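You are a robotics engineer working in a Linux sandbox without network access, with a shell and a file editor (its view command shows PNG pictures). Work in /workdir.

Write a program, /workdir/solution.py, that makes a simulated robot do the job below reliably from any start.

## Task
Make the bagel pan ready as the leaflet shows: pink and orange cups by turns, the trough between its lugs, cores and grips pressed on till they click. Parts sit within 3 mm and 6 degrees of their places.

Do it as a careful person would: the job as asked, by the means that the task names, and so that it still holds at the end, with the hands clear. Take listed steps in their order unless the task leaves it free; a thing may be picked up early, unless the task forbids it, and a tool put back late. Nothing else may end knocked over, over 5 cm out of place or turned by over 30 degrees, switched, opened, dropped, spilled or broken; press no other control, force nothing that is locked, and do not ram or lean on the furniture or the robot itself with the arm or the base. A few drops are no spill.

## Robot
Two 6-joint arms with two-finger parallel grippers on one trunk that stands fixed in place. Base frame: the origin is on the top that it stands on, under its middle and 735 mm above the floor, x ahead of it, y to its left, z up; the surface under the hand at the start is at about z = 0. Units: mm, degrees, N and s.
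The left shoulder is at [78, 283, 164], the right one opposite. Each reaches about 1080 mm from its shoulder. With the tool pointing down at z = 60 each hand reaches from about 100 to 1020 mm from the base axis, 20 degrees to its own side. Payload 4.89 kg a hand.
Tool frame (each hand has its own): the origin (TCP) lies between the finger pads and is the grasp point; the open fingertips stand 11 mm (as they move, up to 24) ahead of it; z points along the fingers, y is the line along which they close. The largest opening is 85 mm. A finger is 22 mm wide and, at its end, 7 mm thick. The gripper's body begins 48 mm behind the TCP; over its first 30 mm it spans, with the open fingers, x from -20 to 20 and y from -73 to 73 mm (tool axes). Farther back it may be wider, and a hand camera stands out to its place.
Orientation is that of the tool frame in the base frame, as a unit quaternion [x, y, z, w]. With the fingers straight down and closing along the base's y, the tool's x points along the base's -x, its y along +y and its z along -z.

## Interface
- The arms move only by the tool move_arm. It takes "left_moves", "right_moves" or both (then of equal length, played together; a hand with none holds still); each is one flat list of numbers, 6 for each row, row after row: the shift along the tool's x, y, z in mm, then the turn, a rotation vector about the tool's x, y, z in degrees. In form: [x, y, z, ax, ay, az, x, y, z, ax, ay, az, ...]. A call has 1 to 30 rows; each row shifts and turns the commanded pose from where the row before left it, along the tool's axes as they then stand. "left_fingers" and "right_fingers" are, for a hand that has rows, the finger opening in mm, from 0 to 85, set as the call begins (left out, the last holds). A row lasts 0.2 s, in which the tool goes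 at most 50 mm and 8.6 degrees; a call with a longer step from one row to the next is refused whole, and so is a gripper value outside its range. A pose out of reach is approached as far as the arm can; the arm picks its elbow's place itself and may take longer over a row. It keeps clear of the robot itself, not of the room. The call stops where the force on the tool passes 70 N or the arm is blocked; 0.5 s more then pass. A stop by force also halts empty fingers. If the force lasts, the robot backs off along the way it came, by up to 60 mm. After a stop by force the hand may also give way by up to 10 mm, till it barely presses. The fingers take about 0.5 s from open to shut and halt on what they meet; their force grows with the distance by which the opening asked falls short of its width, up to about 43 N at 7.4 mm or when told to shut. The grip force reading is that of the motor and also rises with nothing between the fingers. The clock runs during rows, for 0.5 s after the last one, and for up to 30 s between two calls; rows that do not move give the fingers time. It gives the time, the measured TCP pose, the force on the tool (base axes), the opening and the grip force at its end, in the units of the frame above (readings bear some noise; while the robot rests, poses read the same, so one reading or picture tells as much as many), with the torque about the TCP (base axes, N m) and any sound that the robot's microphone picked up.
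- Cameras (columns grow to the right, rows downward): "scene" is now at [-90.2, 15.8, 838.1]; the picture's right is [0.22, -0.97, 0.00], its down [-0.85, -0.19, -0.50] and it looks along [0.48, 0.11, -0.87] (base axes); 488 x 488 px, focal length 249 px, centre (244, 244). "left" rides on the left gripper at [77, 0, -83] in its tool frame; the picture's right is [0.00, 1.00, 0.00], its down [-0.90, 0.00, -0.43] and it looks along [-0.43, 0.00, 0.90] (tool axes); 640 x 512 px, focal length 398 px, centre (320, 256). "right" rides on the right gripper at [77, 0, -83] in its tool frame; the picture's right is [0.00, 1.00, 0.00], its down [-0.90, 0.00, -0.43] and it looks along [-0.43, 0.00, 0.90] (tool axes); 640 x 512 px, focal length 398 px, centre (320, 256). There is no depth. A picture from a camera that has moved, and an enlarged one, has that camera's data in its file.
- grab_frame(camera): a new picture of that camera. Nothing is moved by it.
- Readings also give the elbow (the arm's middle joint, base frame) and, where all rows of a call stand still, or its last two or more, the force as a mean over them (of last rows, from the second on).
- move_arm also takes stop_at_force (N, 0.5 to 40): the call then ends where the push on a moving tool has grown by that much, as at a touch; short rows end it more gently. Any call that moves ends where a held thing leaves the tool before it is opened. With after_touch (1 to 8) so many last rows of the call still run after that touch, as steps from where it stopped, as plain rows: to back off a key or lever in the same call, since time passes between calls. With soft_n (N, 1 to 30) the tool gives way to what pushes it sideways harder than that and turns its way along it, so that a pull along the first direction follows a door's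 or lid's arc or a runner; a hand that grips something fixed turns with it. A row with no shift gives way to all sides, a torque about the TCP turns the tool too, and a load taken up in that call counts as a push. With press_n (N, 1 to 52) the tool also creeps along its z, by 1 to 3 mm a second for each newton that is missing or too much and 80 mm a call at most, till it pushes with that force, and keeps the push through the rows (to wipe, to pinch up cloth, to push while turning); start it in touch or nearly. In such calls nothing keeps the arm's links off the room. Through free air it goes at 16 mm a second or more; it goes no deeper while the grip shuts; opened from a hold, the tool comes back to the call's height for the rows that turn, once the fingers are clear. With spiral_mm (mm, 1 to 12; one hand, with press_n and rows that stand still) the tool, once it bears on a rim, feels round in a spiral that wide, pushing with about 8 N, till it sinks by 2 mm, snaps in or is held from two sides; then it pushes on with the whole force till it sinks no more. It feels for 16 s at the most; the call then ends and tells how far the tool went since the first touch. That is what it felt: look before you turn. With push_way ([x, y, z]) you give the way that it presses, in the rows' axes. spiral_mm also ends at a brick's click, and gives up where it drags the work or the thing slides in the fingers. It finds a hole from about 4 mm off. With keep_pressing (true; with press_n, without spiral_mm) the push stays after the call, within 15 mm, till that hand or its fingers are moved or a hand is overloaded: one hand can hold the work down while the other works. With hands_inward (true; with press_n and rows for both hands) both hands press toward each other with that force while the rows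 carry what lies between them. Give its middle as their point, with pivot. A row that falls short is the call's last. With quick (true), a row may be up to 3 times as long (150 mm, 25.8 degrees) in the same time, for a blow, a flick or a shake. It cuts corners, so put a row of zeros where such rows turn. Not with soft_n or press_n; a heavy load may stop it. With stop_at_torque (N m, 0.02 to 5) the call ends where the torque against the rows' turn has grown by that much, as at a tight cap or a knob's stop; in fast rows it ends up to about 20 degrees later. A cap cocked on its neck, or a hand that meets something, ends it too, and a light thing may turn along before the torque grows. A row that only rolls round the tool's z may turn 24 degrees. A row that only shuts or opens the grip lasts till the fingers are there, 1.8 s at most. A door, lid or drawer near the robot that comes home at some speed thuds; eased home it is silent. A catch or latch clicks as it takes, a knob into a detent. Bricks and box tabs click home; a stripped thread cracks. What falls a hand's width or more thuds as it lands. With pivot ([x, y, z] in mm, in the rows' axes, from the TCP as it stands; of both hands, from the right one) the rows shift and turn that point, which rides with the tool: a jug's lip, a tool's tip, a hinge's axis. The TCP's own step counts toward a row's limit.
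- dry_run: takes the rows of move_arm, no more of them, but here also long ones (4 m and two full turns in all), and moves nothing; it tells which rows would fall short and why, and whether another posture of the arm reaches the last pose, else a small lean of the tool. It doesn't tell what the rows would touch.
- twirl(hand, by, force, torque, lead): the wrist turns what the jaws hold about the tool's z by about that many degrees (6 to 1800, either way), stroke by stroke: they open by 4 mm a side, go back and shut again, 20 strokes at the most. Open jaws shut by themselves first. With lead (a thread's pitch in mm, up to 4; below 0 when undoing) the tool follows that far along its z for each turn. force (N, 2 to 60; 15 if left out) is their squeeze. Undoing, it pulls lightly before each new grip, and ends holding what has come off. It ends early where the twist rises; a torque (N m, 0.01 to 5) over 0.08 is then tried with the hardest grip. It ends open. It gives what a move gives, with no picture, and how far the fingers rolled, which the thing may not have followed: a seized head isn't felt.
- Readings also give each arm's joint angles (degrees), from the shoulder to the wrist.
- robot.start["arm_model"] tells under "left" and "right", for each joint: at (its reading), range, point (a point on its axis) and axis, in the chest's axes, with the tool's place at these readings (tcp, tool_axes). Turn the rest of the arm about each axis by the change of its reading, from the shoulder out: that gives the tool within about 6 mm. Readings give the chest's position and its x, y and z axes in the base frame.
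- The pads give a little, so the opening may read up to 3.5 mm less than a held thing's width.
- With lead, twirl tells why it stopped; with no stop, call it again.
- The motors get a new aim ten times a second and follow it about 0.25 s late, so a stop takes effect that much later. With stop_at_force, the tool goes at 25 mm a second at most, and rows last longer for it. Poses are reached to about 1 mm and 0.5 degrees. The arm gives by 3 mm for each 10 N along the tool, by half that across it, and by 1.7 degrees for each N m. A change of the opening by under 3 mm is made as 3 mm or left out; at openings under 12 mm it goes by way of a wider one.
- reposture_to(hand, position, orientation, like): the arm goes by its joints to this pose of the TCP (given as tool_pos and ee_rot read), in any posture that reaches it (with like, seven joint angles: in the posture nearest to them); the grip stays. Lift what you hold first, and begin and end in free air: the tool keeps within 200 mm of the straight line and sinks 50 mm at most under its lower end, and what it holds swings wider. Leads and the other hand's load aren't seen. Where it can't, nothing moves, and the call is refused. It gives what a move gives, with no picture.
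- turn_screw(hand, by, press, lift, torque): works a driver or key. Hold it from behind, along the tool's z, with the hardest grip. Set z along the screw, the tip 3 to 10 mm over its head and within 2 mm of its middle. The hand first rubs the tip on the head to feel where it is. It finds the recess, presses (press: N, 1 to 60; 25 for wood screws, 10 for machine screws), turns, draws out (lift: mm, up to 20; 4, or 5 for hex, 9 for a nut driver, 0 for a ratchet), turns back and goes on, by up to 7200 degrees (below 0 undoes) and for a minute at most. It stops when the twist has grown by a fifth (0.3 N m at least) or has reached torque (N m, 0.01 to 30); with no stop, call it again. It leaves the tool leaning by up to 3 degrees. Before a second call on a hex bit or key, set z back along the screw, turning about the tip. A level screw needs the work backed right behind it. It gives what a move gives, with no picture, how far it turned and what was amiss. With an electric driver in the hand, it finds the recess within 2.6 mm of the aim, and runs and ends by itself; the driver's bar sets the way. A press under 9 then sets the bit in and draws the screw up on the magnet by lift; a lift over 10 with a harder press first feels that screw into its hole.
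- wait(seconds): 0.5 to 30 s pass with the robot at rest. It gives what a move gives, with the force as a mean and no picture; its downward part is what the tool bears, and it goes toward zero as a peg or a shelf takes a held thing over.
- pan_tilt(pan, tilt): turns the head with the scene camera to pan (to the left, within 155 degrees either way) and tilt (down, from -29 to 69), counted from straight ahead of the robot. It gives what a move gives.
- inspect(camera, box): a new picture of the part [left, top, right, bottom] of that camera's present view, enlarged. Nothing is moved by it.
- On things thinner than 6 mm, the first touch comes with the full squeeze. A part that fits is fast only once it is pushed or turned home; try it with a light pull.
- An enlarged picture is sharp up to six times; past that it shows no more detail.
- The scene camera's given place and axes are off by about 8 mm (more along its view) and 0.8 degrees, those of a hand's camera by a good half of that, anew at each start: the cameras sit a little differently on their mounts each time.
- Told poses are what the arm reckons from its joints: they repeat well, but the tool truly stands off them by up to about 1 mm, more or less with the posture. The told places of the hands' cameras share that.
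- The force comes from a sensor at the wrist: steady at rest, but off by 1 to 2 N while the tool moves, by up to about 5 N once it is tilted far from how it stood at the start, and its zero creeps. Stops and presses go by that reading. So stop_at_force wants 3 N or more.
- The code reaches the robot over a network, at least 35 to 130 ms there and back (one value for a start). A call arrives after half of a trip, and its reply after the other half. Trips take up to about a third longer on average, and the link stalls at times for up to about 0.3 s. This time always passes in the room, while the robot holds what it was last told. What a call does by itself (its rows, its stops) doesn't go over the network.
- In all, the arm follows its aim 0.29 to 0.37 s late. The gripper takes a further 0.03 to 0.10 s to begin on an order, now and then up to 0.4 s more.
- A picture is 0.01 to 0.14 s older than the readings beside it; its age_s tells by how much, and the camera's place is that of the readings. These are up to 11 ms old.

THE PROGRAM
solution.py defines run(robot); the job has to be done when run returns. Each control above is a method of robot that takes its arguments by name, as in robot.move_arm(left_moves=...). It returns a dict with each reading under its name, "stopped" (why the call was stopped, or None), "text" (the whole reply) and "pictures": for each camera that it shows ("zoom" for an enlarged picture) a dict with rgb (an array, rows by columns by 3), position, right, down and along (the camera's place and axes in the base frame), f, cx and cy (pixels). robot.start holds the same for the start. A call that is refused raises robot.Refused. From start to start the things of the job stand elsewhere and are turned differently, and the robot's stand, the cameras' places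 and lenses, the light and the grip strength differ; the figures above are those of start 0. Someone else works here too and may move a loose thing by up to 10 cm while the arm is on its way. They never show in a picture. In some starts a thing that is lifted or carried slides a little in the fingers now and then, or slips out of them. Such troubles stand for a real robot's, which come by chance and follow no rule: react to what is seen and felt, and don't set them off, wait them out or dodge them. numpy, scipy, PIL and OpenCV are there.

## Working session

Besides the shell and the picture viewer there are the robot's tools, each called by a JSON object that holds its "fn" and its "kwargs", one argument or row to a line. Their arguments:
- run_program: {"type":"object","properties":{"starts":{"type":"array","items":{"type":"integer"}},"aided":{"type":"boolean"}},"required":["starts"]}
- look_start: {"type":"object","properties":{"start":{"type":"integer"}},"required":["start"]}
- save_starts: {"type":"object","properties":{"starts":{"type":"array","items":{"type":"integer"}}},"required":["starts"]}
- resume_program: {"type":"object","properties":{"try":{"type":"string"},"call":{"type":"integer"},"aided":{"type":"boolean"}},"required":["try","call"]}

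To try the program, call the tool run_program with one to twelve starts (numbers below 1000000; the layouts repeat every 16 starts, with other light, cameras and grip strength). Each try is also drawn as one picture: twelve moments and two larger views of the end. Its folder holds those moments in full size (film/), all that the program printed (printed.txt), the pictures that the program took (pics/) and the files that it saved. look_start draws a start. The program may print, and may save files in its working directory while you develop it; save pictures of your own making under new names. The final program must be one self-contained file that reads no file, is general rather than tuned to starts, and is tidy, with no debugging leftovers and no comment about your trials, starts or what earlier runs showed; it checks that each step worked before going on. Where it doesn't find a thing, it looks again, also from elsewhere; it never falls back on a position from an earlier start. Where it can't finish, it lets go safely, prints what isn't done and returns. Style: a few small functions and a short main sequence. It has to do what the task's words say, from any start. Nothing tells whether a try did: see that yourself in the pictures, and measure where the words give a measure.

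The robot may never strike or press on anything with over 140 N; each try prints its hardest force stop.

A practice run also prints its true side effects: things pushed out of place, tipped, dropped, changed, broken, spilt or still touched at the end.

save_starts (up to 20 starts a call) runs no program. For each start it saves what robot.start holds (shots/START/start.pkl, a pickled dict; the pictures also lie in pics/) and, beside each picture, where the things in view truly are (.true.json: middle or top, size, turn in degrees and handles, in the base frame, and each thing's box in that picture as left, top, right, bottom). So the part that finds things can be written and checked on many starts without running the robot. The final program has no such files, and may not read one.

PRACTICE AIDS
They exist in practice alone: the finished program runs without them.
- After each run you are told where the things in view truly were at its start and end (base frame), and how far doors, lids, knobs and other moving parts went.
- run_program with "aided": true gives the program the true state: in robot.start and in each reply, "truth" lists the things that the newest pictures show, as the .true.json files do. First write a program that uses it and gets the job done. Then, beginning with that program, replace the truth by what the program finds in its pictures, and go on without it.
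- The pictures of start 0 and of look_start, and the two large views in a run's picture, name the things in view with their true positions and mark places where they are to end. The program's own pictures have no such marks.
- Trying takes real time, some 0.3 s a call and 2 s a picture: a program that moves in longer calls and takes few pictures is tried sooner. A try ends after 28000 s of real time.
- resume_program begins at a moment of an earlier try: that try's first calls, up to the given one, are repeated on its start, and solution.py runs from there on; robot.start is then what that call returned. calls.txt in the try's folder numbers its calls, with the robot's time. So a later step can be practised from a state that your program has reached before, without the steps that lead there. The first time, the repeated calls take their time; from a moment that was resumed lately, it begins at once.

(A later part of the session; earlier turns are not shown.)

```bash
cd /workdir && cat src/b_plan.py
```

```text
# ---------------------------------------------------------------- planning

YAWS = wrap(np.arange(0.0, 360, 15))
PITCHES = (0, 10, -10, 20, -20, 30, -30, 40, 50)
CAMERA, SIGHT = np.array([77, 0, -83]), np.array([-0.31, 0, 0.95])  # in the tool's frame
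TURNING_PITCHES = (-35, 55, -40, 50, -30, 60)


def line(start, end, step=45.0, turn=7.5):
    """Poses from start to end, evenly spaced."""
    change = end - start
    count = max(np.linalg.norm(change[:3]) / step, np.linalg.norm(change[3:]) / turn, 1)
    return np.linspace(start, end, int(np.ceil(count)) + 1)


def length(start, end):
    return np.linalg.norm((end - start) * [1, 1, 1, 1.5, 2], axis=-1)


def routes(scene, hand, start, goal, balls):
    """Ways from start to goal that stay clear of everything, the short ones first."""
    least = min(0, clearance(scene, hand, np.array([start, goal]), balls).min()) - 1

    def free(a, b):
        return clearance(scene, hand, line(a, b, 15, 6), balls).min() >= least

    if free(start, goal):
        yield [goal]
    chance = np.random.default_rng(0)
    spread = chance.normal(size=(600, 5)) * [90, 90, 70, 35, 15] * chance.uniform(0.2, 1.6, (600, 1))
    spread[:, 2] = abs(spread[:, 2])
    vias = start + chance.uniform(0, 1, (600, 5)) * (goal - start) + spread
    vias = vias[(clearance(scene, hand, vias, balls) > 3) & (abs(vias[:, 4]) < 60)]
    leaving, arriving = [], []
    for via in vias[np.argsort(length(start, vias) + length(vias, goal))][:200]:
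        leaves, arrives = free(start, via), free(via, goal)
        if leaves and arrives:
            yield [via, goal]
        elif leaves:
            leaving.append(via)
            yield from ([via, b, goal] for b in arriving[:6] if free(via, b))
        elif arrives:
            arriving.append(via)
            yield from ([a, via, goal] for a in leaving[:6] if free(a, via))


@dataclass(eq=False)
class Grasp:
    hand: str
    thing: Thing
    pose: np.ndarray
    width: float
    cost: float = 0.0

    @property
    def middle(self):
        """The thing's middle in the tool's frame."""
        return (self.thing.pose[:3] - self.pose[:3]) @ tool_axes(self.pose)

    @property
    def above(self):
        return raised(self.pose, CARRY)

    def balls(self):
        """The hand with the thing in it."""
        radius = min(self.thing.kind.half)
        grid = np.stack(np.meshgrid([-1, 1], [-1, 0, 1], [-1, 1]), -1).reshape(-1, 3)
        inner = np.unique(grid * (np.array(self.thing.kind.half) - radius), axis=0)
        centres = (placed(inner, self.thing.pose) - self.pose[:3]) @ tool_axes(self.pose)
        return np.vstack([hand_balls(self.width), np.column_stack([centres, np.full(len(centres), radius)])])


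@dataclass(eq=False)
class Transfer:
    """One pick and place: onto a seat, or else onto the table."""
    grasp: Grasp
    release: np.ndarray  # of the tool
    target: np.ndarray  # of the thing
    seat: tuple
    cost: float

    @property
    def hover(self):
        return raised(self.release, CARRY - (self.seat[2] if self.seat else 0))


def wide(width):
    """Opening with which the fingers come down on a thing."""
    return width + 11


def loosened(width):
    """Opening with which the fingers leave a thing."""
    return width + 7


def grasp_pose(thing, yaw, pitch, width, short):
    """Where the tool takes a thing; a leaning tool takes it so many mm short of its middle."""
    pose = np.array([*thing.pose[:3], yaw, pitch])
    point = tool_axes(pose)[:, 2]
    lowest = 3 - 9 * point[2] + 11 * abs(np.sin(np.radians(pitch)))
    pose[2] += max(thing.kind.hold if thing.pose[4] != 90 else 0, lowest) - thing.half[2]
    pose[:2] += short * np.sign(pitch) * np.array([np.cos(np.radians(yaw)), np.sin(np.radians(yaw))])
    pose[:3] += point * (9 - fingertip(width))
    return pose


def landing_costs(scene, hand, poses, openings, rise, blocks):
    """How ill each pose suits for coming down on it from rise above; infinite where it will not do."""
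    balls = np.vstack([hand_balls(opening) for opening in openings])
    room = clearance(scene, hand, poses, hand_balls(openings[0]), 0)
    costs, good = np.full(len(poses), np.inf), room > 0
    if good.any():
        low = poses[good]
        near = block_gaps(in_base(balls, low), blocks)
        above = np.min([clearance(scene, hand, raised(low, rise * part), hand_balls(openings[0]), -50)
                        for part in (0, 0.5, 1)], 0)
        costs[good] = np.where((near > 0) & (above > 0), 4 * np.maximum(10 - near, 0) + np.maximum(25 - above, 0)
                               + 4 * np.maximum(6 - above, 0), np.inf)
    return costs


def grasps(scene, hand, thing, turning):
    """All the ways in which a hand can take a thing, or those that can also turn it up by a quarter."""
    x, y, _ = thing.half
    if turning:
        ways = [(180 * (pitch < 0), pitch, 2 * y) for pitch in TURNING_PITCHES]
    elif x == y:
        ways = [(yaw - thing.pose[3], pitch, 2 * y) for yaw in YAWS for pitch in PITCHES]
    else:
        ways = [(turn, pitch, 2 * (x if turn % 180 else y)) for turn in (0, 90, 180, 270) for pitch in PITCHES]
    found = []
    for width, shy in [(w, shy) for shy in (0, 6) for w in {w for *_, w in ways if w < 70}]:
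        if shy and (turning or found and min(grasp.cost for grasp in found) < 60):
            break
        poses = unwound(hand, np.array([grasp_pose(thing, thing.pose[3] + turn, pitch, width,
                                                   17.5 - x if turning else shy * (abs(pitch) >= 30))
                                        for turn, pitch, w in ways if w == width]))
        costs = landing_costs(scene, hand, poses, (wide(width), width), CARRY, scene.low_blocks([thing]))
        costs += (0 if turning else abs(poses[:, 4]) + 10 * (poses[:, 4] < 0)) + 15 * (width > 2 * min(x, y))
        costs += 0.05 * abs(poses[:, 3]) + 40 * (thing.pose[1] * SIDE[hand] < -100) + shy
        costs += sum(60 * (length(poses, pose) < 25) for pose in scene.failed)
        found += [Grasp(hand, thing, pose, width, cost) for pose, cost in zip(poses, costs) if cost < np.inf]
    return sorted(found, key=lambda grasp: grasp.cost)


def release_poses(grasp, target, yaws):
    """The tool's poses at which a grasped thing is at the target, with each of these yaws."""
    pitch = grasp.pose[4] - (grasp.thing.pose[4] - target[4]) * np.sign(grasp.pose[4])
    poses = np.array([[0, 0, 0, grasp.pose[3] + yaw - grasp.thing.pose[3], pitch] for yaw in yaws])
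    poses[:, :3] = target[:3] - tool_axes(poses) @ grasp.middle
    return unwound(grasp.hand, poses)


def transfer(scene, grasp, target, yaws, seat=None):
    """The best way to bring a grasped thing to a target with one of these yaws, or None."""
    thing, hand, poses = grasp.thing, grasp.hand, release_poses(grasp, target, yaws)
    around = [t for t in scene.things if t is thing or seat and t.seat and t.seat[:2] == seat[:2]]
    costs = landing_costs(scene, hand, poses, (loosened(grasp.width), grasp.width), CARRY - (seat[2] if seat else 0),
                          scene.low_blocks(around))
    costs += 0.05 * abs(poses[:, 3]) + 0.05 * abs(poses[:, 3] - grasp.pose[3])
    best = np.argmin(costs)
    if costs[best] < np.inf:
        return Transfer(grasp, poses[best], np.array([*target[:3], yaws[best], target[4]]), seat,
                        grasp.cost + costs[best])
    return None


def varied(options, count):
    """The first few grasps, with no more than two of a sort."""
    sorts, kept = [], []
    for grasp in options:
        sort = (grasp.pose[4], grasp.width)
        if sorts.count(sort) < 2:
            sorts.append(sort)
            kept.append(grasp)
    return kept[:count]


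def onto_seat(scene, grasp, seat):
    target = scene.seat_pose(grasp.thing.kind, seat)
    return transfer(scene, grasp, target, YAWS if grasp.thing.kind.round else target[3] + np.array([0, 180]), seat)


def free_spots(scene, hand, thing):
    """Places on the table with room all round, in easy reach of the hand, the nearest first."""
    spots = np.array([[x, y * SIDE[hand], 10, max(thing.kind.half)]
                      for x in range(170, 620, 25) for y in range(-100, 520, 25)], float)
    room = block_gaps(spots[:, None], scene.low_blocks([thing]))
    far = block_gaps(spots[:, None], scene.tall_blocks())
    reach = np.hypot(spots[:, 0] - 60, spots[:, 1] - 420 * SIDE[hand])
    costs = (np.linalg.norm(spots[:, :2] - thing.pose[:2], axis=1) + 8 * np.maximum(45 - room, 0)
             + 2 * np.maximum(290 - reach, 0) + 2 * np.maximum(100 - far, 0))
    kept = []
    for spot in spots[np.argsort(costs)][(np.minimum(room, far) > 20)[np.argsort(costs)], :2]:
        if all(np.linalg.norm(spot - other) > 60 for other in kept):
            kept.append(spot)
    return kept[:6]


def onto_table(scene, grasp, spot, pitch):
    target = np.array([*spot, grasp.thing.kind.half[0 if pitch == 90 else 2], 0, pitch])
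    move = transfer(scene, grasp, target, YAWS)
    return move and replace(move, cost=move.cost + 0.1 * np.linalg.norm(spot - grasp.thing.pose[:2]))


def direct_transfers(scene, thing, seat):
    """Transfers that put a thing on its seat, or else turn it a quarter toward upright, the best first."""
    moves = []
    for hand in sorted(SIDE, key=lambda h: -SIDE[h] * thing.pose[1]):
        if moves and min(move.cost for move in moves) < 60:
            break
        options = grasps(scene, hand, thing, thing.pose[4] > 0)
        if thing.pose[4] == 0:
            moves += filter(None, (onto_seat(scene, grasp, seat) for grasp in varied(options, 12)))
        elif options:
            moves += filter(None, (onto_table(scene, grasp, spot, thing.pose[4] - 90)
                                   for spot in free_spots(scene, hand, thing) for grasp in options[:4]))
    return sorted(moves, key=lambda move: move.cost)


def shifts(scene, thing, seat):
    """Transfers that put a thing down elsewhere, where a direct transfer can take it."""
    for hand in sorted(SIDE, key=lambda h: -SIDE[h] * thing.pose[1]):
        options = varied(grasps(scene, hand, thing, False), 3)
        for spot in free_spots(scene, hand, thing) if options else []:
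            target = np.array([*spot, thing.half[2], 0, thing.pose[4]])
            for yaw in (0, 45, -45, 90, -90, 135, -135, 180):
                for move in filter(None, (transfer(scene, grasp, target, [yaw]) for grasp in options)):
                    after = replace(thing, pose=move.target)
                    if direct_transfers(replace(scene, things=[after if t is thing else t for t in scene.things]),
                                        after, seat):
                        yield move
                    break


def viewpoints(scene, hand, point, distance, yaws=YAWS, pitches=(25, 10, 40, 0)):
    """Tool poses from which the hand's camera has this point in view above the fingers, the best first."""
    poses = np.array([[0, 0, 0, yaw, pitch] for yaw in yaws for pitch in pitches], float)
    liking = np.array([0.1 * abs(wrap(yaw - yaws[0])) + 5 * rank for yaw in yaws for rank in range(len(pitches))])
    poses[:, :3] = point - tool_axes(poses) @ (CAMERA + distance * SIGHT)
    poses = unwound(hand, poses)
    room = clearance(scene, hand, poses, hand_balls(85))
    return [poses[i] for i in np.argsort(liking + np.maximum(20 - room, 0)) if room[i] > 0]
```

```bash
cd /workdir && cat src/c_vision.py
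```

```text
# ---------------------------------------------------------------- seeing


MAST = (lathe((48, 0), (48, 42)), np.vstack([ring(86, 26, 3, z) for z in (85, 110)]))


def camera_axes(shot):
    return np.array([shot["right"], shot["down"], shot["along"]], float).T


def told_mount(shot, tool_position):
    """A camera's place on its hand as the robot tells it: a shift from the TCP and a turn, in its own axes."""
    return np.array([*((shot["position"] - tool_position) @ camera_axes(shot)), 0, 0, 0])


class Picture:
    """What a hand's camera saw, with the hue of each pixel."""

    def __init__(self, shot, tool_position, mount, screens):
        self.shot, self.tool_position, self.screens = shot, tool_position, screens
        self.centre = np.array([shot["cx"], shot["cy"]]) - 0.5
        self.remount(mount)
        rgb = shot["rgb"].astype(np.float32)
        smooth = np.log(cv2.GaussianBlur(rgb, (0, 0), 1.0) + 4)
        chroma = smooth[..., ::2] - smooth[..., 1:2]
        screened = self.behind(screens)
        wooden = (abs(chroma - [0.16, -0.33]) < [0.13, 0.2]).all(-1) & ~screened
        wood = np.median(chroma[wooden], 0) if wooden.mean() > 0.01 else np.array([0.16, -0.26])
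        self.hues = np.argmin([((chroma - np.float32(wood) - hue) ** 2).sum(-1) for hue in HUES], 0).astype(np.uint8)
        self.hues[screened] = SCREENED
        self.paleness = (chroma - np.float32(wood)) @ np.float32([-1, 1])
        for points in MAST:
            self.screen(points, 4)
        self.rgb = rgb * np.exp(np.insert([0.16, -0.26] - wood, 1, 0)).astype(np.float32)

    def remount(self, mount):
        self.eye = self.tool_position + camera_axes(self.shot) @ mount[:3]
        self.turn = camera_axes(self.shot) @ Rotation.from_rotvec(mount[3:], degrees=True).as_matrix()

    def project(self, points):
        seen = (points - self.eye) @ self.turn
        return self.centre + self.shot["f"] * seen[..., :2] / np.maximum(seen[..., 2:], 1)

    def rays(self, pixels):
        slopes = (pixels - self.centre) / self.shot["f"]
        rays = np.concatenate([slopes, np.ones_like(slopes[..., :1])], -1) @ self.turn.T
        return rays / np.linalg.norm(rays, axis=-1, keepdims=True)

    def on_level(self, pixels, z):
        rays = self.rays(pixels)
        return self.eye + rays * (z - self.eye[2]) / np.minimum(rays[..., 2:], -0.01)

    def scale(self, point):
        """Pixels to a millimetre at this point."""
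        return self.shot["f"] / max((point[:3] - self.eye) @ self.turn[:, 2], 1)

    def behind(self, balls):
        """The pixels that these balls cover."""
        rows, columns = self.shot["rgb"].shape[:2]
        rays = self.rays(np.stack(np.meshgrid(np.arange(1.5, columns, 4), np.arange(1.5, rows, 4)), -1))
        centres, radii = balls[:, :3] - self.eye, 1.1 * balls[:, 3] + 1
        distances = np.linalg.norm(centres, axis=1)
        apart = distances > radii + 25
        covered = (rays @ centres[apart].T > np.sqrt(distances[apart] ** 2 - radii[apart] ** 2)).any(-1)
        return cv2.resize(covered.astype(np.uint8), (columns, rows), interpolation=cv2.INTER_NEAREST) > 0

    def silhouette(self, points, margin=0.0):
        """The pixels within so many mm of the hull of these points."""
        mask, ahead = np.zeros(self.hues.shape, np.uint8), points[(points - self.eye) @ self.turn[:, 2] > 15]
        if len(ahead):
            hull = cv2.convexHull(np.round(self.project(ahead)).astype(np.int32))
            cv2.fillConvexPoly(mask, hull, 1)
            cv2.polylines(mask, [hull], True, 1, int(np.clip(2 * margin * self.scale(ahead.mean(0)), 1, 60)))
        return mask > 0

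    def screen(self, points, margin):
        """Leaves what these points enclose out of all further looking."""
        self.hues[self.silhouette(points, margin)] = SCREENED

    def hues_at(self, pixels):
        size = np.array(self.hues.shape[::-1])
        columns, rows = np.moveaxis(np.clip(np.round(pixels), 0, size - 1).astype(int), -1, 0)
        return np.where(((pixels > 0) & (pixels < size - 1)).all(-1), self.hues[rows, columns], SCREENED)

    def colours_at(self, pixels):
        return cv2.remap(self.rgb, pixels.astype(np.float32), None, cv2.INTER_LINEAR, borderMode=cv2.BORDER_REPLICATE)


class Edges:
    """The edges that a picture shows within reach (in mm) of the outline of some points."""

    def __init__(self, picture, hue, points, reach):
        self.picture = picture
        pixels = picture.project(points)
        starts = cv2.convexHull(pixels.astype(np.float32), returnPoints=False).ravel()
        ends = np.roll(starts, -1)
        sides = pixels[ends] - pixels[starts]
        lengths = np.linalg.norm(sides, axis=1) + 1e-9
        marks = np.append(0, np.cumsum(np.minimum(lengths, 800)))
        along = np.interp(np.arange(0.5, marks[-1], np.clip(marks[-1] / 80, 2, 7)), marks, np.arange(len(marks)))
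        side, unit = along.astype(int), np.eye(len(points))
        blend = unit[starts[side]] * (1 - along % 1)[:, None] + unit[ends[side]] * (along % 1)[:, None]
        normals, places = (sides[:, ::-1] * [1, -1] / lengths[:, None])[side], picture.project(blend @ points)
        reach = np.clip(reach * picture.scale(points.mean(0)), 2, 40)
        steps = np.arange(-reach - 2, reach + 2.1, 0.5)
        lines = places[:, None] + steps[:, None] * normals[:, None]
        colours, hues = picture.colours_at(lines), picture.hues_at(lines)
        fall = -2 * gaussian_filter1d(colours @ CONTRASTS[hue], 2, order=1, mode="nearest")
        fall /= colours.mean((1, 2))[:, None] + 10
        peaks = fall * (fall > np.roll(fall, 1, 1)) * (fall > np.roll(fall, -1, 1))
        best = 4 + np.argmax((peaks * (1 - 0.5 * (steps / reach) ** 2))[:, 4:-4], 1)
        before, peak, after = (fall[np.arange(len(best)), best + k] for k in (-1, 0, 1))
        offsets = steps[best] + 0.25 * (after - before) / (abs(2 * peak - before - after) + 1e-9)
        self.open = (hues <= (GREY if hue == GREY else TEAL)).all(1)
        found = self.open & (peak > np.maximum(0.015, np.maximum(before, after)))
        self.blend, self.normals = blend[found], normals[found]
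        self.places = places[found] + offsets[found, None] * self.normals

    def misses(self, points):
        return ((self.picture.project(self.blend @ points) - self.places) * self.normals).sum(1)


def fit(pictures, hue, shape, spread, reaches, swell=0.4):
    """The change, of about this spread, that lays the outline of shape(change) on the pictures' edges, which blur
    may have swollen a little; then how much of the outline is in view, and how much of that lies on an edge."""
    spread = np.append(spread, swell)
    change, unit = np.zeros(len(spread)), np.eye(len(spread))
    for reach in reaches:
        edges = [Edges(picture, hue, shape(change), reach) for picture in pictures]

        def misses(tried):
            points = shape(tried)
            return np.concatenate([e.misses(points) + tried[-1] for e in edges] + [tried / spread])
        now, step = misses(change), np.zeros(len(spread))
        slopes = np.column_stack([100 * (misses(change + 0.01 * row) - now) for row in unit])
        for width in (8, 4, 2, 1.4, 1, 0.7, 0.7):
            weighted = slopes.T / (1 + ((now + slopes @ step) / width) ** 2)
            step = -np.linalg.solve(weighted @ slopes, weighted @ now)
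        change = change + step
        change[-1] = np.clip(change[-1], -1.3, 1.6)
    in_view = np.concatenate([e.open for e in edges])
    on_edges = np.exp(-0.5 * misses(change)[:-len(spread)] ** 2).sum() / max(in_view.sum(), 1)
    return change[:-1], in_view.mean(), on_edges


def slid(pose, change):
    """A pose after a shift over the table and a turn."""
    return pose + np.array([change[0], change[1], 0, change[2], 0])


def search(pictures, hues, inside, outside, grid):
    """The level pose in a grid of x, y and yaw that best has these hues at the points inside, and wood outside."""
    best, points = None, np.vstack([inside, outside])
    votes = np.zeros((2, SCREENED + 1))
    votes[0, hues], votes[0, WOOD], votes[1, WOOD], votes[1, hues] = 1, -1, 1, -1
    which = (np.arange(len(points)) >= len(inside)).astype(int)
    for _ in range(3):
        poses = np.insert(np.stack(np.meshgrid(*grid), -1).reshape(-1, 3), [2, 3], 0, 1)
        scores = np.zeros(len(poses))
        for part in np.array_split(np.arange(len(poses)), len(poses) // 3000 + 1):
            spots = points @ axes(poses[part]).transpose(0, 2, 1) + poses[part, None, :3]
            scores[part] = sum(votes[which, p.hues_at(p.project(spots))].mean(1) for p in pictures)
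        best = poses[scores.argmax()]
        grid = [value + np.linspace(-1, 1, 7) * (steps[1] - steps[0]) for value, steps in zip(best[[0, 1, 3]], grid)]
    return best, scores.max()


def leaflet_outline(pose):
    depth, width, height = LEAFLET
    return placed([[depth * x, y, height * (1 - abs(x))] for x in np.linspace(-1, 1, 21)
                   for y in np.linspace(-width, width, 15)], pose)


def find_leaflet(pictures):
    depth, width, height = LEAFLET
    face = [[depth * (z / height - 1), y, z] for z in (5, 15, 40) for y in np.linspace(4 - width, width - 4, 7)]
    face += [[depth * (z / height - 1), side * (width - 4), z] for z in (10, 20, 30, 50) for side in (1, -1)]
    table = [[-depth - gap, y, 0] for gap in (5, 15) for y in np.linspace(-width, width, 7)]
    table += [[x - depth, side * (width + gap), 0] for x in (4, 12, 20) for gap in (6, 18, 40) for side in (1, -1)]
    pose, score = search(pictures, [CREAM, GREY], face, table,
                         [np.arange(380.0, 800, 14), np.arange(-350.0, 350, 20), np.arange(-24.0, 25, 4)])
    return pose if score > 0.5 else None


def find_pan(pictures):
    inside = np.vstack([ring(95, 136, 60, 8, 3), ring(97, 138, 18, 8, 2), ring(100, 141, 45, 8, 2)])
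    outside = np.vstack([ring(114, 155, 70, 8, 3), ring(112, 153, 25, 8, 2), ring(108, 149, 50, 8, 2)])
    pose, score = search(pictures, [GREY], inside, outside,
                         [np.arange(110.0, 640, 16), np.arange(-400.0, 400, 16), np.arange(-90.0, 90, 7.5)])
    return pose if score > 0.3 else None


def fit_pan(pictures, pose, reaches):
    change, in_view, on_edges = fit(pictures, GREY, lambda c: placed(PAN_OUTLINE, slid(pose, c)), (0.7, 0.7, 0.3), reaches, 0.01)
    return slid(pose, change), in_view, on_edges


def calibrate(pictures, mount, pan):
    """A camera's true mount and the pan's pose, from several views of the pan, and how well these agree."""
    def shape(change):
        for picture in pictures:
            picture.remount(mount + change[3:9])
        return placed(PAN_OUTLINE, raised(slid(pan, change), change[9]))
    change, _, on_edges = fit(pictures, GREY, shape, (5, 5, 1, 2, 2, 6, 0.4, 0.4, 0.4, 0.2), (14, 9, 5, 2, 2), 0.01)
    return mount + change[3:9], slid(pan, change), on_edges


def guesses(picture, scene, kind, evidence, blob):
    """Rough poses of a thing that would cover much of a blob and little else, the likeliest first."""
    left, top, width, height = cv2.boundingRect(blob.astype(np.uint8))
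    middle = np.array([left + width / 2, top + height / 2])
    ground = PAN_FLOOR * scene.over_pan(picture.on_level(middle, 15))
    zoom = min(1, 0.8 / picture.scale(picture.on_level(middle, 15)))
    margin = int(max(kind.half) * picture.scale(picture.on_level(middle, 15))) + 2
    window = np.pad(evidence, margin)[top:top + height + 2 * margin, left:left + width + 2 * margin]
    window = cv2.resize(window, None, fx=zoom, fy=zoom, interpolation=cv2.INTER_AREA)
    found = []
    for pitch in kind.pitches:
        z = ground + kind.half[0 if pitch == 90 else 2]
        for yaw in [0] if kind.round and pitch != 90 else np.arange(-90, 90, 10):
            pose = np.array([*picture.on_level(middle, z), yaw, pitch])
            corners = zoom * (picture.project(placed(kind.outline, pose)) - middle)
            anchor = np.ceil(abs(corners).max(0)).astype(int)
            kernel = np.zeros(2 * anchor[::-1] + 1, np.float32)
            cv2.fillConvexPoly(kernel, cv2.convexHull(np.round(16 * (corners + anchor)).astype(np.int32)), 1, shift=4)
            _, score, _, place = cv2.minMaxLoc(cv2.filter2D(window, -1, kernel, borderType=cv2.BORDER_CONSTANT))
            pose[:3] = picture.on_level((np.array(place) + 0.5) / zoom - 0.5 + [left - margin, top - margin], z)
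            found.append((score, pose))
    found.sort(key=lambda guess: -guess[0])
    best = [next(pose for _, pose in found if pose[4] == pitch) for pitch in kind.pitches]
    return best + [pose + [0, 0, 0, 180, 0] for pose in best if pose[4] == 90]


def slot_evidence(picture, pose):
    """Above 0 if a grip at this pose shows its dark slot, below 0 if it should but does not."""
    facing = -axes(pose)[:, 2] @ (picture.eye - pose[:3]) / np.linalg.norm(picture.eye - pose[:3])
    lines = placed([[[x, y, -13] for y in np.linspace(-20, 20, 9)] for x in np.linspace(-5, 5, 21)], pose)
    across = np.median(picture.colours_at(picture.project(lines))[..., 1], 1)
    darkest = 4 + np.argmin(across[4:-4])
    depth = min(across[:darkest].max(), across[darkest:].max()) / (across[darkest] + 1)
    return np.clip(4 * (depth - 1.2), -1, 1) * np.clip(facing - 0.15, 0, 0.3)


def share(picture, kind, pose, hues):
    """How much of a thing's silhouette has one of these hues."""
    points = placed(kind.outline, pose)
    return np.isin(picture.hues_at(picture.project((points + np.roll(points, 7, 0) + pose[:3]) / 3)), hues).mean()


def refine(picture, kind, pose, least_in_view=0.55):
    """The pose nearby at which a resting thing fits the picture best, and how well, from 0 to 1."""
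    change, in_view, on_edges = fit([picture], kind.hue, lambda c: placed(kind.outline, slid(pose, c)),
                                    (8, 8, 15), (6, 3, 1.5))
    pose = slid(pose, change)
    hues = picture.hues[picture.silhouette(placed(kind.outline, pose))]
    own = np.isin(hues, [kind.hue, CREAM] if kind is TROUGH else kind.hue).sum() / max((hues != SCREENED).sum(), 1)
    return pose, (in_view > least_in_view) * on_edges * min(1.0, own / 0.6)


def evidence_of(picture, scene, kind):
    """Above 0 where the picture may show a loose thing of this kind, below 0 where it shows the table."""
    evidence = np.float32(picture.hues == kind.hue) - (picture.hues == WOOD)
    if kind is TROUGH:
        evidence[picture.hues == CREAM] = 0.5
        evidence[picture.silhouette(placed(ring(104, 148, 18, 10), scene.pan), 3)] = 0
    if kind is CORE:
        paleness = cv2.GaussianBlur(picture.paleness * (picture.hues <= CREAM), (0, 0), 1.5)
        glare = cv2.morphologyEx(paleness, cv2.MORPH_TOPHAT, np.ones((91, 91))) < 0.1
        evidence[(evidence > 0) & glare] = -1
    for thing in scene.things:
        if thing.seat and thing.kind is kind or thing.kind is TROUGH and kind is CORE:
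            evidence[picture.silhouette(placed(thing.kind.outline, thing.pose), 3)] = 0
    return evidence


def best_fit(picture, scene, kind, evidence, blob):
    """The pose that explains a blob best and how well it fits; in doubt, the pose in which it was last seen."""
    known = [t.pose for t in scene.loose(kind) if (blob & picture.silhouette(placed(kind.outline, t.pose))).any()]
    fits = [(*refine(picture, kind, pose), 0.06) for pose in known]
    fits += [(*refine(picture, kind, pose, 0.8), -2e-4 * pose[4]) for pose in guesses(picture, scene, kind, evidence, blob)]
    return max(fits, key=lambda f: f[1] + f[2] + (slot_evidence(picture, f[0]) if kind is GRIP and f[1] else 0))[:2]


def sightings(picture, scene, kind):
    """Poses of the loose things of a kind that a picture shows."""
    evidence = evidence_of(picture, scene, kind)
    count, blobs, stats, middles = cv2.connectedComponentsWithStats(
        cv2.morphologyEx((evidence > 0).astype(np.uint8), cv2.MORPH_OPEN, np.ones((4, 4))))
    for number in range(1, count):
        spot = picture.on_level(middles[number], 15)
        usual = 4 * kind.half[0] * kind.half[1] * picture.scale(spot) ** 2
        if not (0.4 * usual < stats[number, 4] < 10 * usual and -90 < spot[0] < 750 and abs(spot[1]) < 650):
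            continue
        blob = blobs == number
        while blob.sum() > 0.4 * usual:
            pose, quality = best_fit(picture, scene, kind, evidence * (blob | (evidence < 0)), blob)
            covered = picture.silhouette(placed(kind.outline, pose), 2)
            if quality < 0.3 or (blob & covered).sum() < 0.3 * usual:
                break
            blob &= ~covered
            if quality > 0.6:
                yield pose


def track_things(scene, picture):
    """Brings the loose things up to date with a picture, and returns those that it shows."""
    seen = []
    for kind in KINDS:
        unseen = scene.loose(kind)
        for pose in list(sightings(picture, scene, kind)):
            thing = min(unseen, key=lambda t: np.linalg.norm(t.pose[:2] - pose[:2]), default=None)
            if thing and np.linalg.norm(thing.pose[:2] - pose[:2]) < 1.7 * kind.half[0]:
                unseen.remove(thing)
                thing.pose = pose
            else:
                thing = Thing(kind, pose)
                scene.things.append(thing)
            seen.append(thing)
        for thing in unseen:
            if share(picture, kind, thing.pose, [WOOD]) > 0.7:
                scene.things.remove(thing)
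    return seen


def track_pan(scene, picture):
    """Brings the pan up to date with a picture; tells whether enough of it was seen for that."""
    pose, in_view, on_edges = fit_pan([picture], scene.pan, (5, 2, 1.5))
    if in_view > 0.04 and on_edges < 0.5:
        rough = find_pan([picture])
        if rough is not None:
            pose, in_view, on_edges = fit_pan([picture], rough, (14, 9, 5, 2, 1.5))
            in_view *= in_view > 0.3
    if in_view > 0.04 and on_edges > 0.5:
        scene.move_pan(pose)
        return True
    return False


def measure_held(picture, grasp, tool_position, tool):
    """The grasp as it truly is, from a picture of the held thing, and how well that fits."""
    points = placed(grasp.thing.kind.outline, grasp.thing.pose)
    level = axes(grasp.pose * [1, 1, 1, 1, 0])

    def slipped(change):
        return grasp.pose + np.append(level @ change[:3], change[3:5])

    def shape(change):
        pose = slipped(change)
        return (points - pose[:3]) @ tool_axes(pose) @ tool.T + tool_position
    change, _, on_edges = fit([picture], grasp.thing.kind.hue, shape, (1.0, 0.5, 0.6, 0.4, 1.0), (6, 3, 1.5, 1))
    picture.screen(shape(change), 4)
    return replace(grasp, pose=slipped(change)), on_edges
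```

```bash
cd /workdir && cat src/d_arms.py src/e_job.py dev/proxy.py
```

```text
# ---------------------------------------------------------------- moving

STILL = [0.0] * 6


class Arms:
    """Moves the hands and keeps track of the poses that they were told."""

    def __init__(self, robot, scene):
        self.robot, self.scene, self.reading = robot, scene, robot.start
        self.clicks = 0
        self.told = {hand: self.measured(hand) for hand in SIDE}
        self.mounts = {hand: told_mount(robot.start["pictures"][hand], self.told[hand][0]) for hand in SIDE}

    def measured(self, hand):
        return (np.array(self.reading[hand + "_tool_pos"], float),
                Rotation.from_quat(self.reading[hand + "_ee_rot"]).as_matrix())

    def pose(self, hand):
        position, tool = self.told[hand]
        yaw, pitch = np.degrees(np.arctan2([-tool[0, 1], tool[2, 0]], [tool[1, 1], -tool[2, 2]]))
        return unwound(hand, np.array([*position, yaw, pitch]))

    def opening(self, hand):
        return self.reading[hand + "_gripper_width"]

    def holds(self, hand):
        return self.opening(hand) > 8 and self.reading[hand + "_gripper_force"] > 1.5

    def rows(self, hand, poses):
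        (position, tool), rows = self.told[hand], []
        for pose in poses:
            turn = Rotation.from_matrix(tool.T @ tool_axes(pose)).as_rotvec(degrees=True)
            rows.append([*map(float, (pose[:3] - position) @ tool), *map(float, turn)])
            position, tool = pose[:3], tool_axes(pose)
        return rows

    def path(self, hand, waypoints, step, turn):
        corners = [self.pose(hand), *waypoints]
        return np.vstack([line(a, b, step, turn)[1:] for a, b in zip(corners, corners[1:])])

    def can_follow(self, hand, waypoints):
        """Asks the robot whether the arm gets through these waypoints."""
        path = next(p for p in (self.path(hand, waypoints, 50 * k, 15 * k) for k in (1, 1.5, 2, 3, 6)) if len(p) <= 30)
        try:
            return "fall short" not in self.robot.dry_run(**{hand + "_moves": sum(self.rows(hand, path), [])})["text"]
        except self.robot.Refused:
            return False

    def play(self, hand, rows, fingers=None, **options):
        if fingers is not None:
            options[hand + "_fingers"] = float(fingers)
        self.reading = self.robot.move_arm(**{hand + "_moves": sum(rows, [])}, **options)
        self.clicks += any(sound in self.reading["text"].partition("heard")[2] for sound in ("snap", "click"))
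        return self.reading["stopped"]

    def follow(self, hand, waypoints, fingers=None, step=40.0, **options):
        """Goes through the waypoints; tells why it stopped short, if it did."""
        path = self.path(hand, waypoints, step, 7.5)
        rows = self.rows(hand, path) + [STILL]
        for first in range(0, len(rows), 30):
            if self.play(hand, rows[first:first + 30], fingers, **options):
                self.told[hand] = self.measured(hand)
                return self.reading["stopped"]
        position, tool = self.measured(hand)
        miss = position - path[-1, :3]
        twist = Rotation.from_matrix(tool_axes(path[-1]).T @ tool).as_rotvec()
        trust = 1.0 if np.linalg.norm(miss) > 2 or np.linalg.norm(twist) > 0.02 else 0.3
        self.told[hand] = (path[-1, :3] + trust * miss,
                           tool_axes(path[-1]) @ Rotation.from_rotvec(trust * twist).as_matrix())
        return "the arm fell short" if np.linalg.norm(miss) > 8 else None

    def go(self, hand, waypoints, fingers=None, **options):
        stopped = self.follow(hand, waypoints, fingers, **options)
        if stopped:
            raise Trouble(stopped)

    def lower(self, hand, pose, force, step=3.0):
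        """Feels its way to a pose; tells whether it met something first."""
        return bool(self.follow(hand, [pose], step=step, stop_at_force=force))

    def set_fingers(self, hand, opening):
        for _ in range(3):
            before = self.opening(hand)
            self.play(hand, [STILL] * 3, opening)
            if abs(self.opening(hand) - opening) < 1.5 or abs(self.opening(hand) - before) < 1:
                break

    def lift(self, hand, height):
        self.follow(hand, [raised(self.pose(hand), max(height - self.pose(hand)[2], 0))], step=20.0)

    def find_route(self, hand, goal, balls, then=()):
        """A clear way to the goal that the arm can follow, and on through the waypoints then; or None."""
        other = OTHER[hand]
        if length(self.pose(other), PARKED[other]) > 20:
            self.go(other, self.first_route(other, PARKED[other], hand_balls(85)) or [PARKED[other]], 85)
        return self.first_route(hand, goal, balls, then)

    def first_route(self, hand, goal, balls, then=()):
        for _, route in zip(range(4), routes(self.scene, hand, self.pose(hand), goal, balls)):
            if self.can_follow(hand, [*route, *then]):
                return route
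        return None

    def travel(self, hand, goals, grasp=None):
        """Takes the hand, open or with a grasp, to the first of these poses that it can; tells whether it did."""
        for goal in goals[:4]:
            route = self.find_route(hand, goal, grasp.balls() if grasp else hand_balls(85))
            if route:
                self.go(hand, route, None if grasp else 85)
                return True
        return False

    def look(self, hand):
        shot = self.robot.grab_frame(camera=hand)["pictures"][hand]
        screens = [all_balls(h, self.pose(h), self.opening(h)) for h in (hand, OTHER[hand])]
        picture = Picture(shot, self.measured(hand)[0], self.mounts[hand], np.vstack([*screens, POLE]))
        if self.scene.leaflet is not None:
            picture.screen(leaflet_outline(self.scene.leaflet), 12)
        return picture


# ---------------------------------------------------------------- looking round

OVERVIEWS = ([340, 230, 400, 0, -10], [270, 210, 340, 0, 30], [360, 60, 420, 0, 10])  # of the left hand
LOOKOUTS = [(430, 400), (40, 230), (220, 250), (560, 250), (230, 520), (0, 110), (380, 130), (560, 520), (120, 60)]


def start_up(arms):
    """Parks the hands, finds the leaflet and the pan, and calibrates both cameras on the pan."""
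    scene, pictures = arms.scene, {hand: [] for hand in SIDE}
    for hand in SIDE:
        arms.lift(hand, 390)
    for hand in SIDE:
        arms.go(hand, [raised(PARKED[hand], 90), PARKED[hand]])
    for views in (OVERVIEWS[:2], OVERVIEWS[2:]):
        for hand, side in SIDE.items():
            pictures[hand] += [arms.look(hand) for view in views if arms.travel(hand, [np.array(view) * [1.0, side, 1, 1, 1]])]
        scene.leaflet = find_leaflet(sum(pictures.values(), []))
        if scene.leaflet is not None:
            for picture in sum(pictures.values(), []):
                picture.screen(leaflet_outline(scene.leaflet), 15)
            scene.pan = find_pan(sum(pictures.values(), []))
            if scene.pan is not None:
                break
    else:
        raise Trouble("the leaflet and the pan were not found")
    for hand in ("right", "left"):
        calibrate_hand(arms, hand, pictures[hand])
    for picture in sum(pictures.values(), []):
        track_things(scene, picture)


def calibrate_hand(arms, hand, pictures):
    scene = arms.scene
    for distance in (270, 330, 300):
        for yaw, pitches in ((0, (25, 10, 0)), (-80, (10, 0, 25)), (80, (10, 0, 25)), (0, (-10, 0))):
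            views = viewpoints(scene, hand, scene.pan[:3] + 24 * UP, distance, yaw + np.array([0, 15, -15, 30, -30]), pitches)
            if arms.travel(hand, views):
                pictures.append(arms.look(hand))
        pan = find_pan(pictures)
        if pan is not None:
            mount, pan, agreement = calibrate(pictures, arms.mounts[hand], pan)
            scene.move_pan(pan)
            if agreement > 0.65 and len(pictures) > 3:
                arms.mounts[hand] = mount
                return
        pictures.clear()
    raise Trouble(f"the {hand} camera could not be calibrated on the pan")


def observe(arms, hand):
    """Takes a picture and brings the scene up to date; returns it and the loose things in it."""
    picture = arms.look(hand)
    track_pan(arms.scene, picture)
    return picture, track_things(arms.scene, picture)


def look_at(arms, point, distance, yaw=0.0):
    """Observes a point on the table with the nearer hand, if that can get there."""
    hand = "left" if point[1] > 0 else "right"
    if arms.travel(hand, viewpoints(arms.scene, hand, np.array([*point[:2], 0.0]), distance, yaw + YAWS)):
        observe(arms, hand)


def missing(scene, kinds):
    return [kind for kind in kinds if len(scene.loose(kind)) < len(scene.open_seats(kind))]


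def look_for(arms, kinds, yaw=0.0):
    """Looks over the table, part by part, till all things of these kinds are found."""
    scene = arms.scene
    near = [t.pose[1] for kind in missing(scene, kinds) for t in scene.loose(kind)]
    first = 1 if sum(near) > 0 else -1
    for side in (first, -first):
        for x, y in LOOKOUTS:
            if missing(scene, kinds):
                look_at(arms, (x, y * side), 340, yaw - 90 * side * (x < 150))


# ---------------------------------------------------------------- picking and placing

NUDGES = [(0, 0), (0, 0), (0, 1.3), (0, -1.3), (1.3, 0), (-1.3, 0), (0, 2.6), (0, -2.6)]


def set_out(arms, kind):
    """Chooses the next transfer of a thing of this kind, and takes the hand above that thing."""
    scene = arms.scene
    seat = max(scene.open_seats(kind), key=lambda s: scene.seat_pose(kind, s)[0])
    things = sorted(scene.loose(kind), key=lambda t: (t.pose[4], -np.hypot(t.pose[0] - 60, abs(t.pose[1]) - 420)))
    for plan in (direct_transfers, shifts):
        for thing in things:
            for _, move in zip(range(8), plan(scene, thing, seat)):
                grasp = move.grasp
                onward = next(routes(scene, grasp.hand, grasp.above, move.hover, grasp.balls()), None)
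                route = onward and arms.find_route(grasp.hand, grasp.above, hand_balls(85),
                                                   [grasp.pose, grasp.above, *onward, move.release])
                if route:
                    arms.go(grasp.hand, route, wide(grasp.width))
                    return move
    raise Trouble(f"no {kind.name} is where a hand can take it")


def aim(arms, grasp):
    """Looks at a thing from above it and returns the grasp that suits it as it lies now."""
    scene, thing, before = arms.scene, grasp.thing, grasp.thing.pose
    if thing not in observe(arms, grasp.hand)[1]:
        if thing in scene.things:
            scene.things.remove(thing)
            scene.failed.append(grasp.pose)
        raise Trouble(f"the {thing.kind.name} is not where it was")
    change = thing.pose - before
    change[3] = wrap(change[3], 360 if before[4] else 180) * (before[4] == 90 or not thing.kind.round)
    thing.pose = before + change
    pose = grasp.pose + change
    pose[:3] = thing.pose[:3] - tool_axes(pose) @ ((before[:3] - grasp.pose[:3]) @ tool_axes(grasp.pose))
    if length(thing.pose, before) > 25 or np.isinf(landing_costs(
            scene, grasp.hand, pose[None], (wide(grasp.width), grasp.width), CARRY, scene.low_blocks([thing]))):
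        raise Trouble(f"the {thing.kind.name} has to be taken another way")
    return replace(grasp, pose=pose)


def pick(arms, grasp):
    """Takes a thing and lifts it; returns the grasp as the hand came to stand."""
    hand, kind = grasp.hand, grasp.thing.kind
    arms.go(hand, [grasp.above])
    arms.lower(hand, grasp.pose, 7, 5)
    if arms.pose(hand)[2] < grasp.pose[2] + 2:
        arms.set_fingers(hand, kind.squeeze)
    if not (arms.holds(hand) and (kind.squeeze or grasp.width - 5) < arms.opening(hand) < grasp.width + 3):
        arms.scene.failed.append(grasp.pose)
        let_go(arms, grasp, grasp.above[2])
        raise Trouble(f"the fingers did not get hold of the {kind.name}")
    arms.scene.things.remove(grasp.thing)
    miss = (arms.measured(hand)[0] - grasp.pose[:3]) @ tool_axes(grasp.pose)
    grasp = replace(grasp, pose=grasp.pose + [*tool_axes(grasp.pose) @ (miss * [1, 0, 1]), 0, 0])
    arms.look(hand); log('REF', kind.name, grasp.thing.pose, grasp.pose)
    arms.lift(hand, grasp.above[2])
    return grasp


def let_go(arms, grasp, height):
    arms.set_fingers(grasp.hand, loosened(grasp.width))
    arms.lift(grasp.hand, height)
    arms.set_fingers(grasp.hand, 85)


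def carry(arms, move):
    """Takes a held thing above its target."""
    if not (move and arms.holds(move.grasp.hand) and arms.travel(move.grasp.hand, [move.hover], move.grasp)):
        raise Trouble("a part could not be carried to its place")


def line_up(arms, move):
    """Carries a thing over its seat and measures it and the pan there; returns the transfer that then fits."""
    scene, grasp, seat = arms.scene, move.grasp, move.seat
    hand, kind = grasp.hand, grasp.thing.kind
    for _ in range(4):
        carry(arms, move)
        picture = arms.look(hand)
        measured, quality = measure_held(picture, grasp, *arms.measured(hand))
        log('HOVER', kind.name, np.r_[(measured.pose - grasp.pose)[:3] @ axes(grasp.pose * [1, 1, 1, 1, 0]), (measured.pose - grasp.pose)[3:]], round(quality, 2), fit_pan([picture], scene.pan, (5, 2, 1.5)), scene.pan)
        seen = track_pan(scene, picture)
        if not seen:
            relocate_pan(arms, grasp)
        target = scene.seat_pose(kind, seat)
        target[3] = move.target[3] + wrap(target[3] - move.target[3], 180) * (not kind.round)
        release = release_poses(grasp, target, [target[3]])[0]
        if length(release, move.release) < (12 if seen else 3):
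            move = replace(move, grasp=grasp, release=release, target=target)
            if not seen:
                carry(arms, move)
            return move
        move = onto_seat(scene, grasp, seat)
    raise Trouble(f"the {kind.name} could not be lined up with its seat")


def relocate_pan(arms, grasp):
    scene, hand = arms.scene, grasp.hand
    for distance in (300, 400):
        if arms.travel(hand, viewpoints(scene, hand, scene.pan[:3], distance), grasp):
            picture = arms.look(hand)
            measure_held(picture, grasp, *arms.measured(hand))
            if track_pan(scene, picture):
                return
    raise Trouble("the pan was not found again")


def insert(arms, move, nudge):
    """Lowers a thing onto its seat and presses it home if it has to click; tells whether it went in."""
    hand, kind, clicks = move.grasp.hand, move.grasp.thing.kind, arms.clicks
    release = move.release + [*axes(move.target) @ [*nudge, 0], 0, 0]
    arms.go(hand, [raised(release, kind.entry + 5)], step=10.0)
    for _ in range(2 if kind.squeeze else 1):
        arms.lower(hand, raised(release, -4), kind.push, 1.5)
        log('insert', kind.name, nudge, arms.pose(hand) - release)
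        if arms.pose(hand)[2] < release[2] + 0.35 * kind.entry:
            break
    else:
        return False
    for force in (22, 32) if kind.clicks else ():
        if arms.clicks == clicks:
            arms.lower(hand, raised(arms.pose(hand), -force / 2), force, 1.5)
    return arms.clicks > clicks or not kind.clicks


def put_on_seat(arms, move):
    hand, kind = move.grasp.hand, move.grasp.thing.kind
    for nudge in NUDGES:
        move = line_up(arms, move)
        if insert(arms, move, nudge) and arms.holds(hand):
            let_go(arms, move.grasp, move.hover[2])
            arms.scene.things.append(Thing(kind, move.target, move.seat))
            return
        arms.lift(hand, move.hover[2])
    raise Trouble(f"the {kind.name} does not go onto its seat")


def put_on_table(arms, move):
    hand = move.grasp.hand
    carry(arms, move)
    arms.look(hand); log('HOVER table')
    arms.go(hand, [raised(move.release, 20)], step=10.0)
    arms.lower(hand, raised(move.release, -6), 4)
    let_go(arms, move.grasp, move.hover[2])
    arms.scene.things.append(Thing(move.grasp.thing.kind, move.target))


def put_aside(arms, grasp):
    """Puts a held thing back on the table as it lay; failing that, on whatever is under it."""
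    scene, hand, thing = arms.scene, grasp.hand, grasp.thing
    arms.lift(hand, grasp.above[2])
    for move in filter(None, (onto_table(scene, grasp, spot, thing.pose[4]) for spot in free_spots(scene, hand, thing))):
        with suppress(Trouble):
            return put_on_table(arms, move)
    if arms.holds(hand):
        arms.lower(hand, raised(arms.pose(hand), grasp.pose[2] - arms.pose(hand)[2]), 4)
    let_go(arms, grasp, grasp.above[2])


def is_seated(picture, thing):
    pose, quality = refine(picture, thing.kind, thing.pose, 0.3)
    log('seated', thing.kind.name, pose - thing.pose, round(quality, 2))
    return quality > 0.4 and np.linalg.norm(pose[:2] - thing.pose[:2]) < 3


def bring_one(arms, kind):
    """Brings a thing of this kind onto a seat, or a step nearer to that."""
    move = set_out(arms, kind)
    log('MOVE', kind.name, move.grasp.hand, move.grasp.thing.pose, move.grasp.pose, '->', move.target, move.release, move.seat, round(move.cost))
    grasp = pick(arms, aim(arms, move.grasp))
    move = replace(move, grasp=grasp, release=release_poses(grasp, move.target, [move.target[3]])[0])
    try:
        (put_on_seat if move.seat else put_on_table)(arms, move)
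    except Trouble as trouble:
        log('TROUBLE0', trouble)
        put_aside(arms, grasp)
        raise
    finally:
        picture, _ = observe(arms, grasp.hand)
    if move.seat:
        is_seated(picture, [t for t in arms.scene.things if t.seat][-1])


def run(robot):
    scene = Scene()
    arms = Arms(robot, scene)
    start_up(arms)
    look_for(arms, KINDS)
    log('THINGS', [(t.kind.name, t.pose) for t in scene.things])
    for kind in KINDS:
        troubles = 0
        while scene.open_seats(kind) and troubles < 4:
            try:
                if not scene.loose(kind):
                    look_for(arms, [kind])
                bring_one(arms, kind)
            except Trouble as trouble:
                troubles += 1
                log('TROUBLE', trouble); print(trouble)
    for hand in SIDE:
        look_at(arms, scene.pan[:2] + [0, SIDE[hand] * 1], 300)
        arms.travel(hand, [PARKED[hand]])

import pickle as _pk, time as _time
from PIL import Image as _Im
np.set_printoptions(suppress=True, precision=2, linewidth=200)
_LOG = open('log.txt', 'w')
def log(*a): print(*a, file=_LOG, flush=True)
class _Proxy:
    def __init__(s, robot): s._r = robot; s.start = robot.start; s.Refused = robot.Refused; s.n = 0; s.truth = robot.start.get('truth'); s.last = robot.start
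    def __getattr__(s, name):
        f = getattr(s._r, name)
        def call(**kw):
            s.n += 1
            try: r = f(**kw)
            except Exception as e: log(s.n, name, 'EXC', e); raise
            if r.get('truth') is not None and r.get('pictures'): s.truth = r['truth']
            if name == 'dry_run':
                if 'every row' not in r['text']: log(s.n, 'dry', r['text'][:260].replace('\n', ' | '))
            elif name == 'move_arm':
                s.last = r
                h = 'left' if 'left_moves' in kw else 'right'
                ex = [l[:150] for l in r['text'].split('\n') if l and not l.startswith(('left_', 'right_', 'chest', 'head', 'time_s', 'left joints', 'right joints', 'truth'))]
                log(s.n, f"t{r['time_s']} {h} n{len(kw[h + '_moves']) // 6}", {k: v for k, v in kw.items() if 'moves' not in k}, r[h + '_tool_pos'], 'F', r[h + '_contact_force'], 'w', r[h + '_gripper_width'], r[h + '_gripper_force'], *ex)
            return r
        return call
_look = Arms.look
def _look2(self, hand):
    p = _look(self, hand); r = self.robot
    _Im.fromarray(p.shot['rgb']).save(f'p{r.n:03d}.png')
    _pk.dump(dict(shot={k: v for k, v in p.shot.items() if k != 'rgb'}, hand=hand, measured=self.measured(hand), mount=self.mounts[hand], screens=p.screens, truth=r.truth,
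                  poses={h: self.pose(h) for h in SIDE}, opening=self.opening(hand), pan=self.scene.pan, leaflet=self.scene.leaflet,
                  things=[(t.kind.name, t.pose, t.seat) for t in self.scene.things]), open(f'p{r.n:03d}.pkl', 'wb'))
    t = min(r.truth, key=lambda t: np.linalg.norm(np.array(t['centre']) - self.measured(hand)[0])) if r.truth else None
    log(r.n, 'look', hand, self.pose(hand), *([t['name'], t['centre'], 'yaw', t['yaw'], 'tilt', t.get('tilt'), 'rel', (np.array(t['centre']) - self.measured(hand)[0]) @ self.measured(hand)[1]] if t else []))
    return p
Arms.look = _look2
_run = run
def run(robot):
    t = _time.time(); _run(_Proxy(robot)); log('real', round(_time.time() - t), 'cpu', round(_time.process_time()))
```

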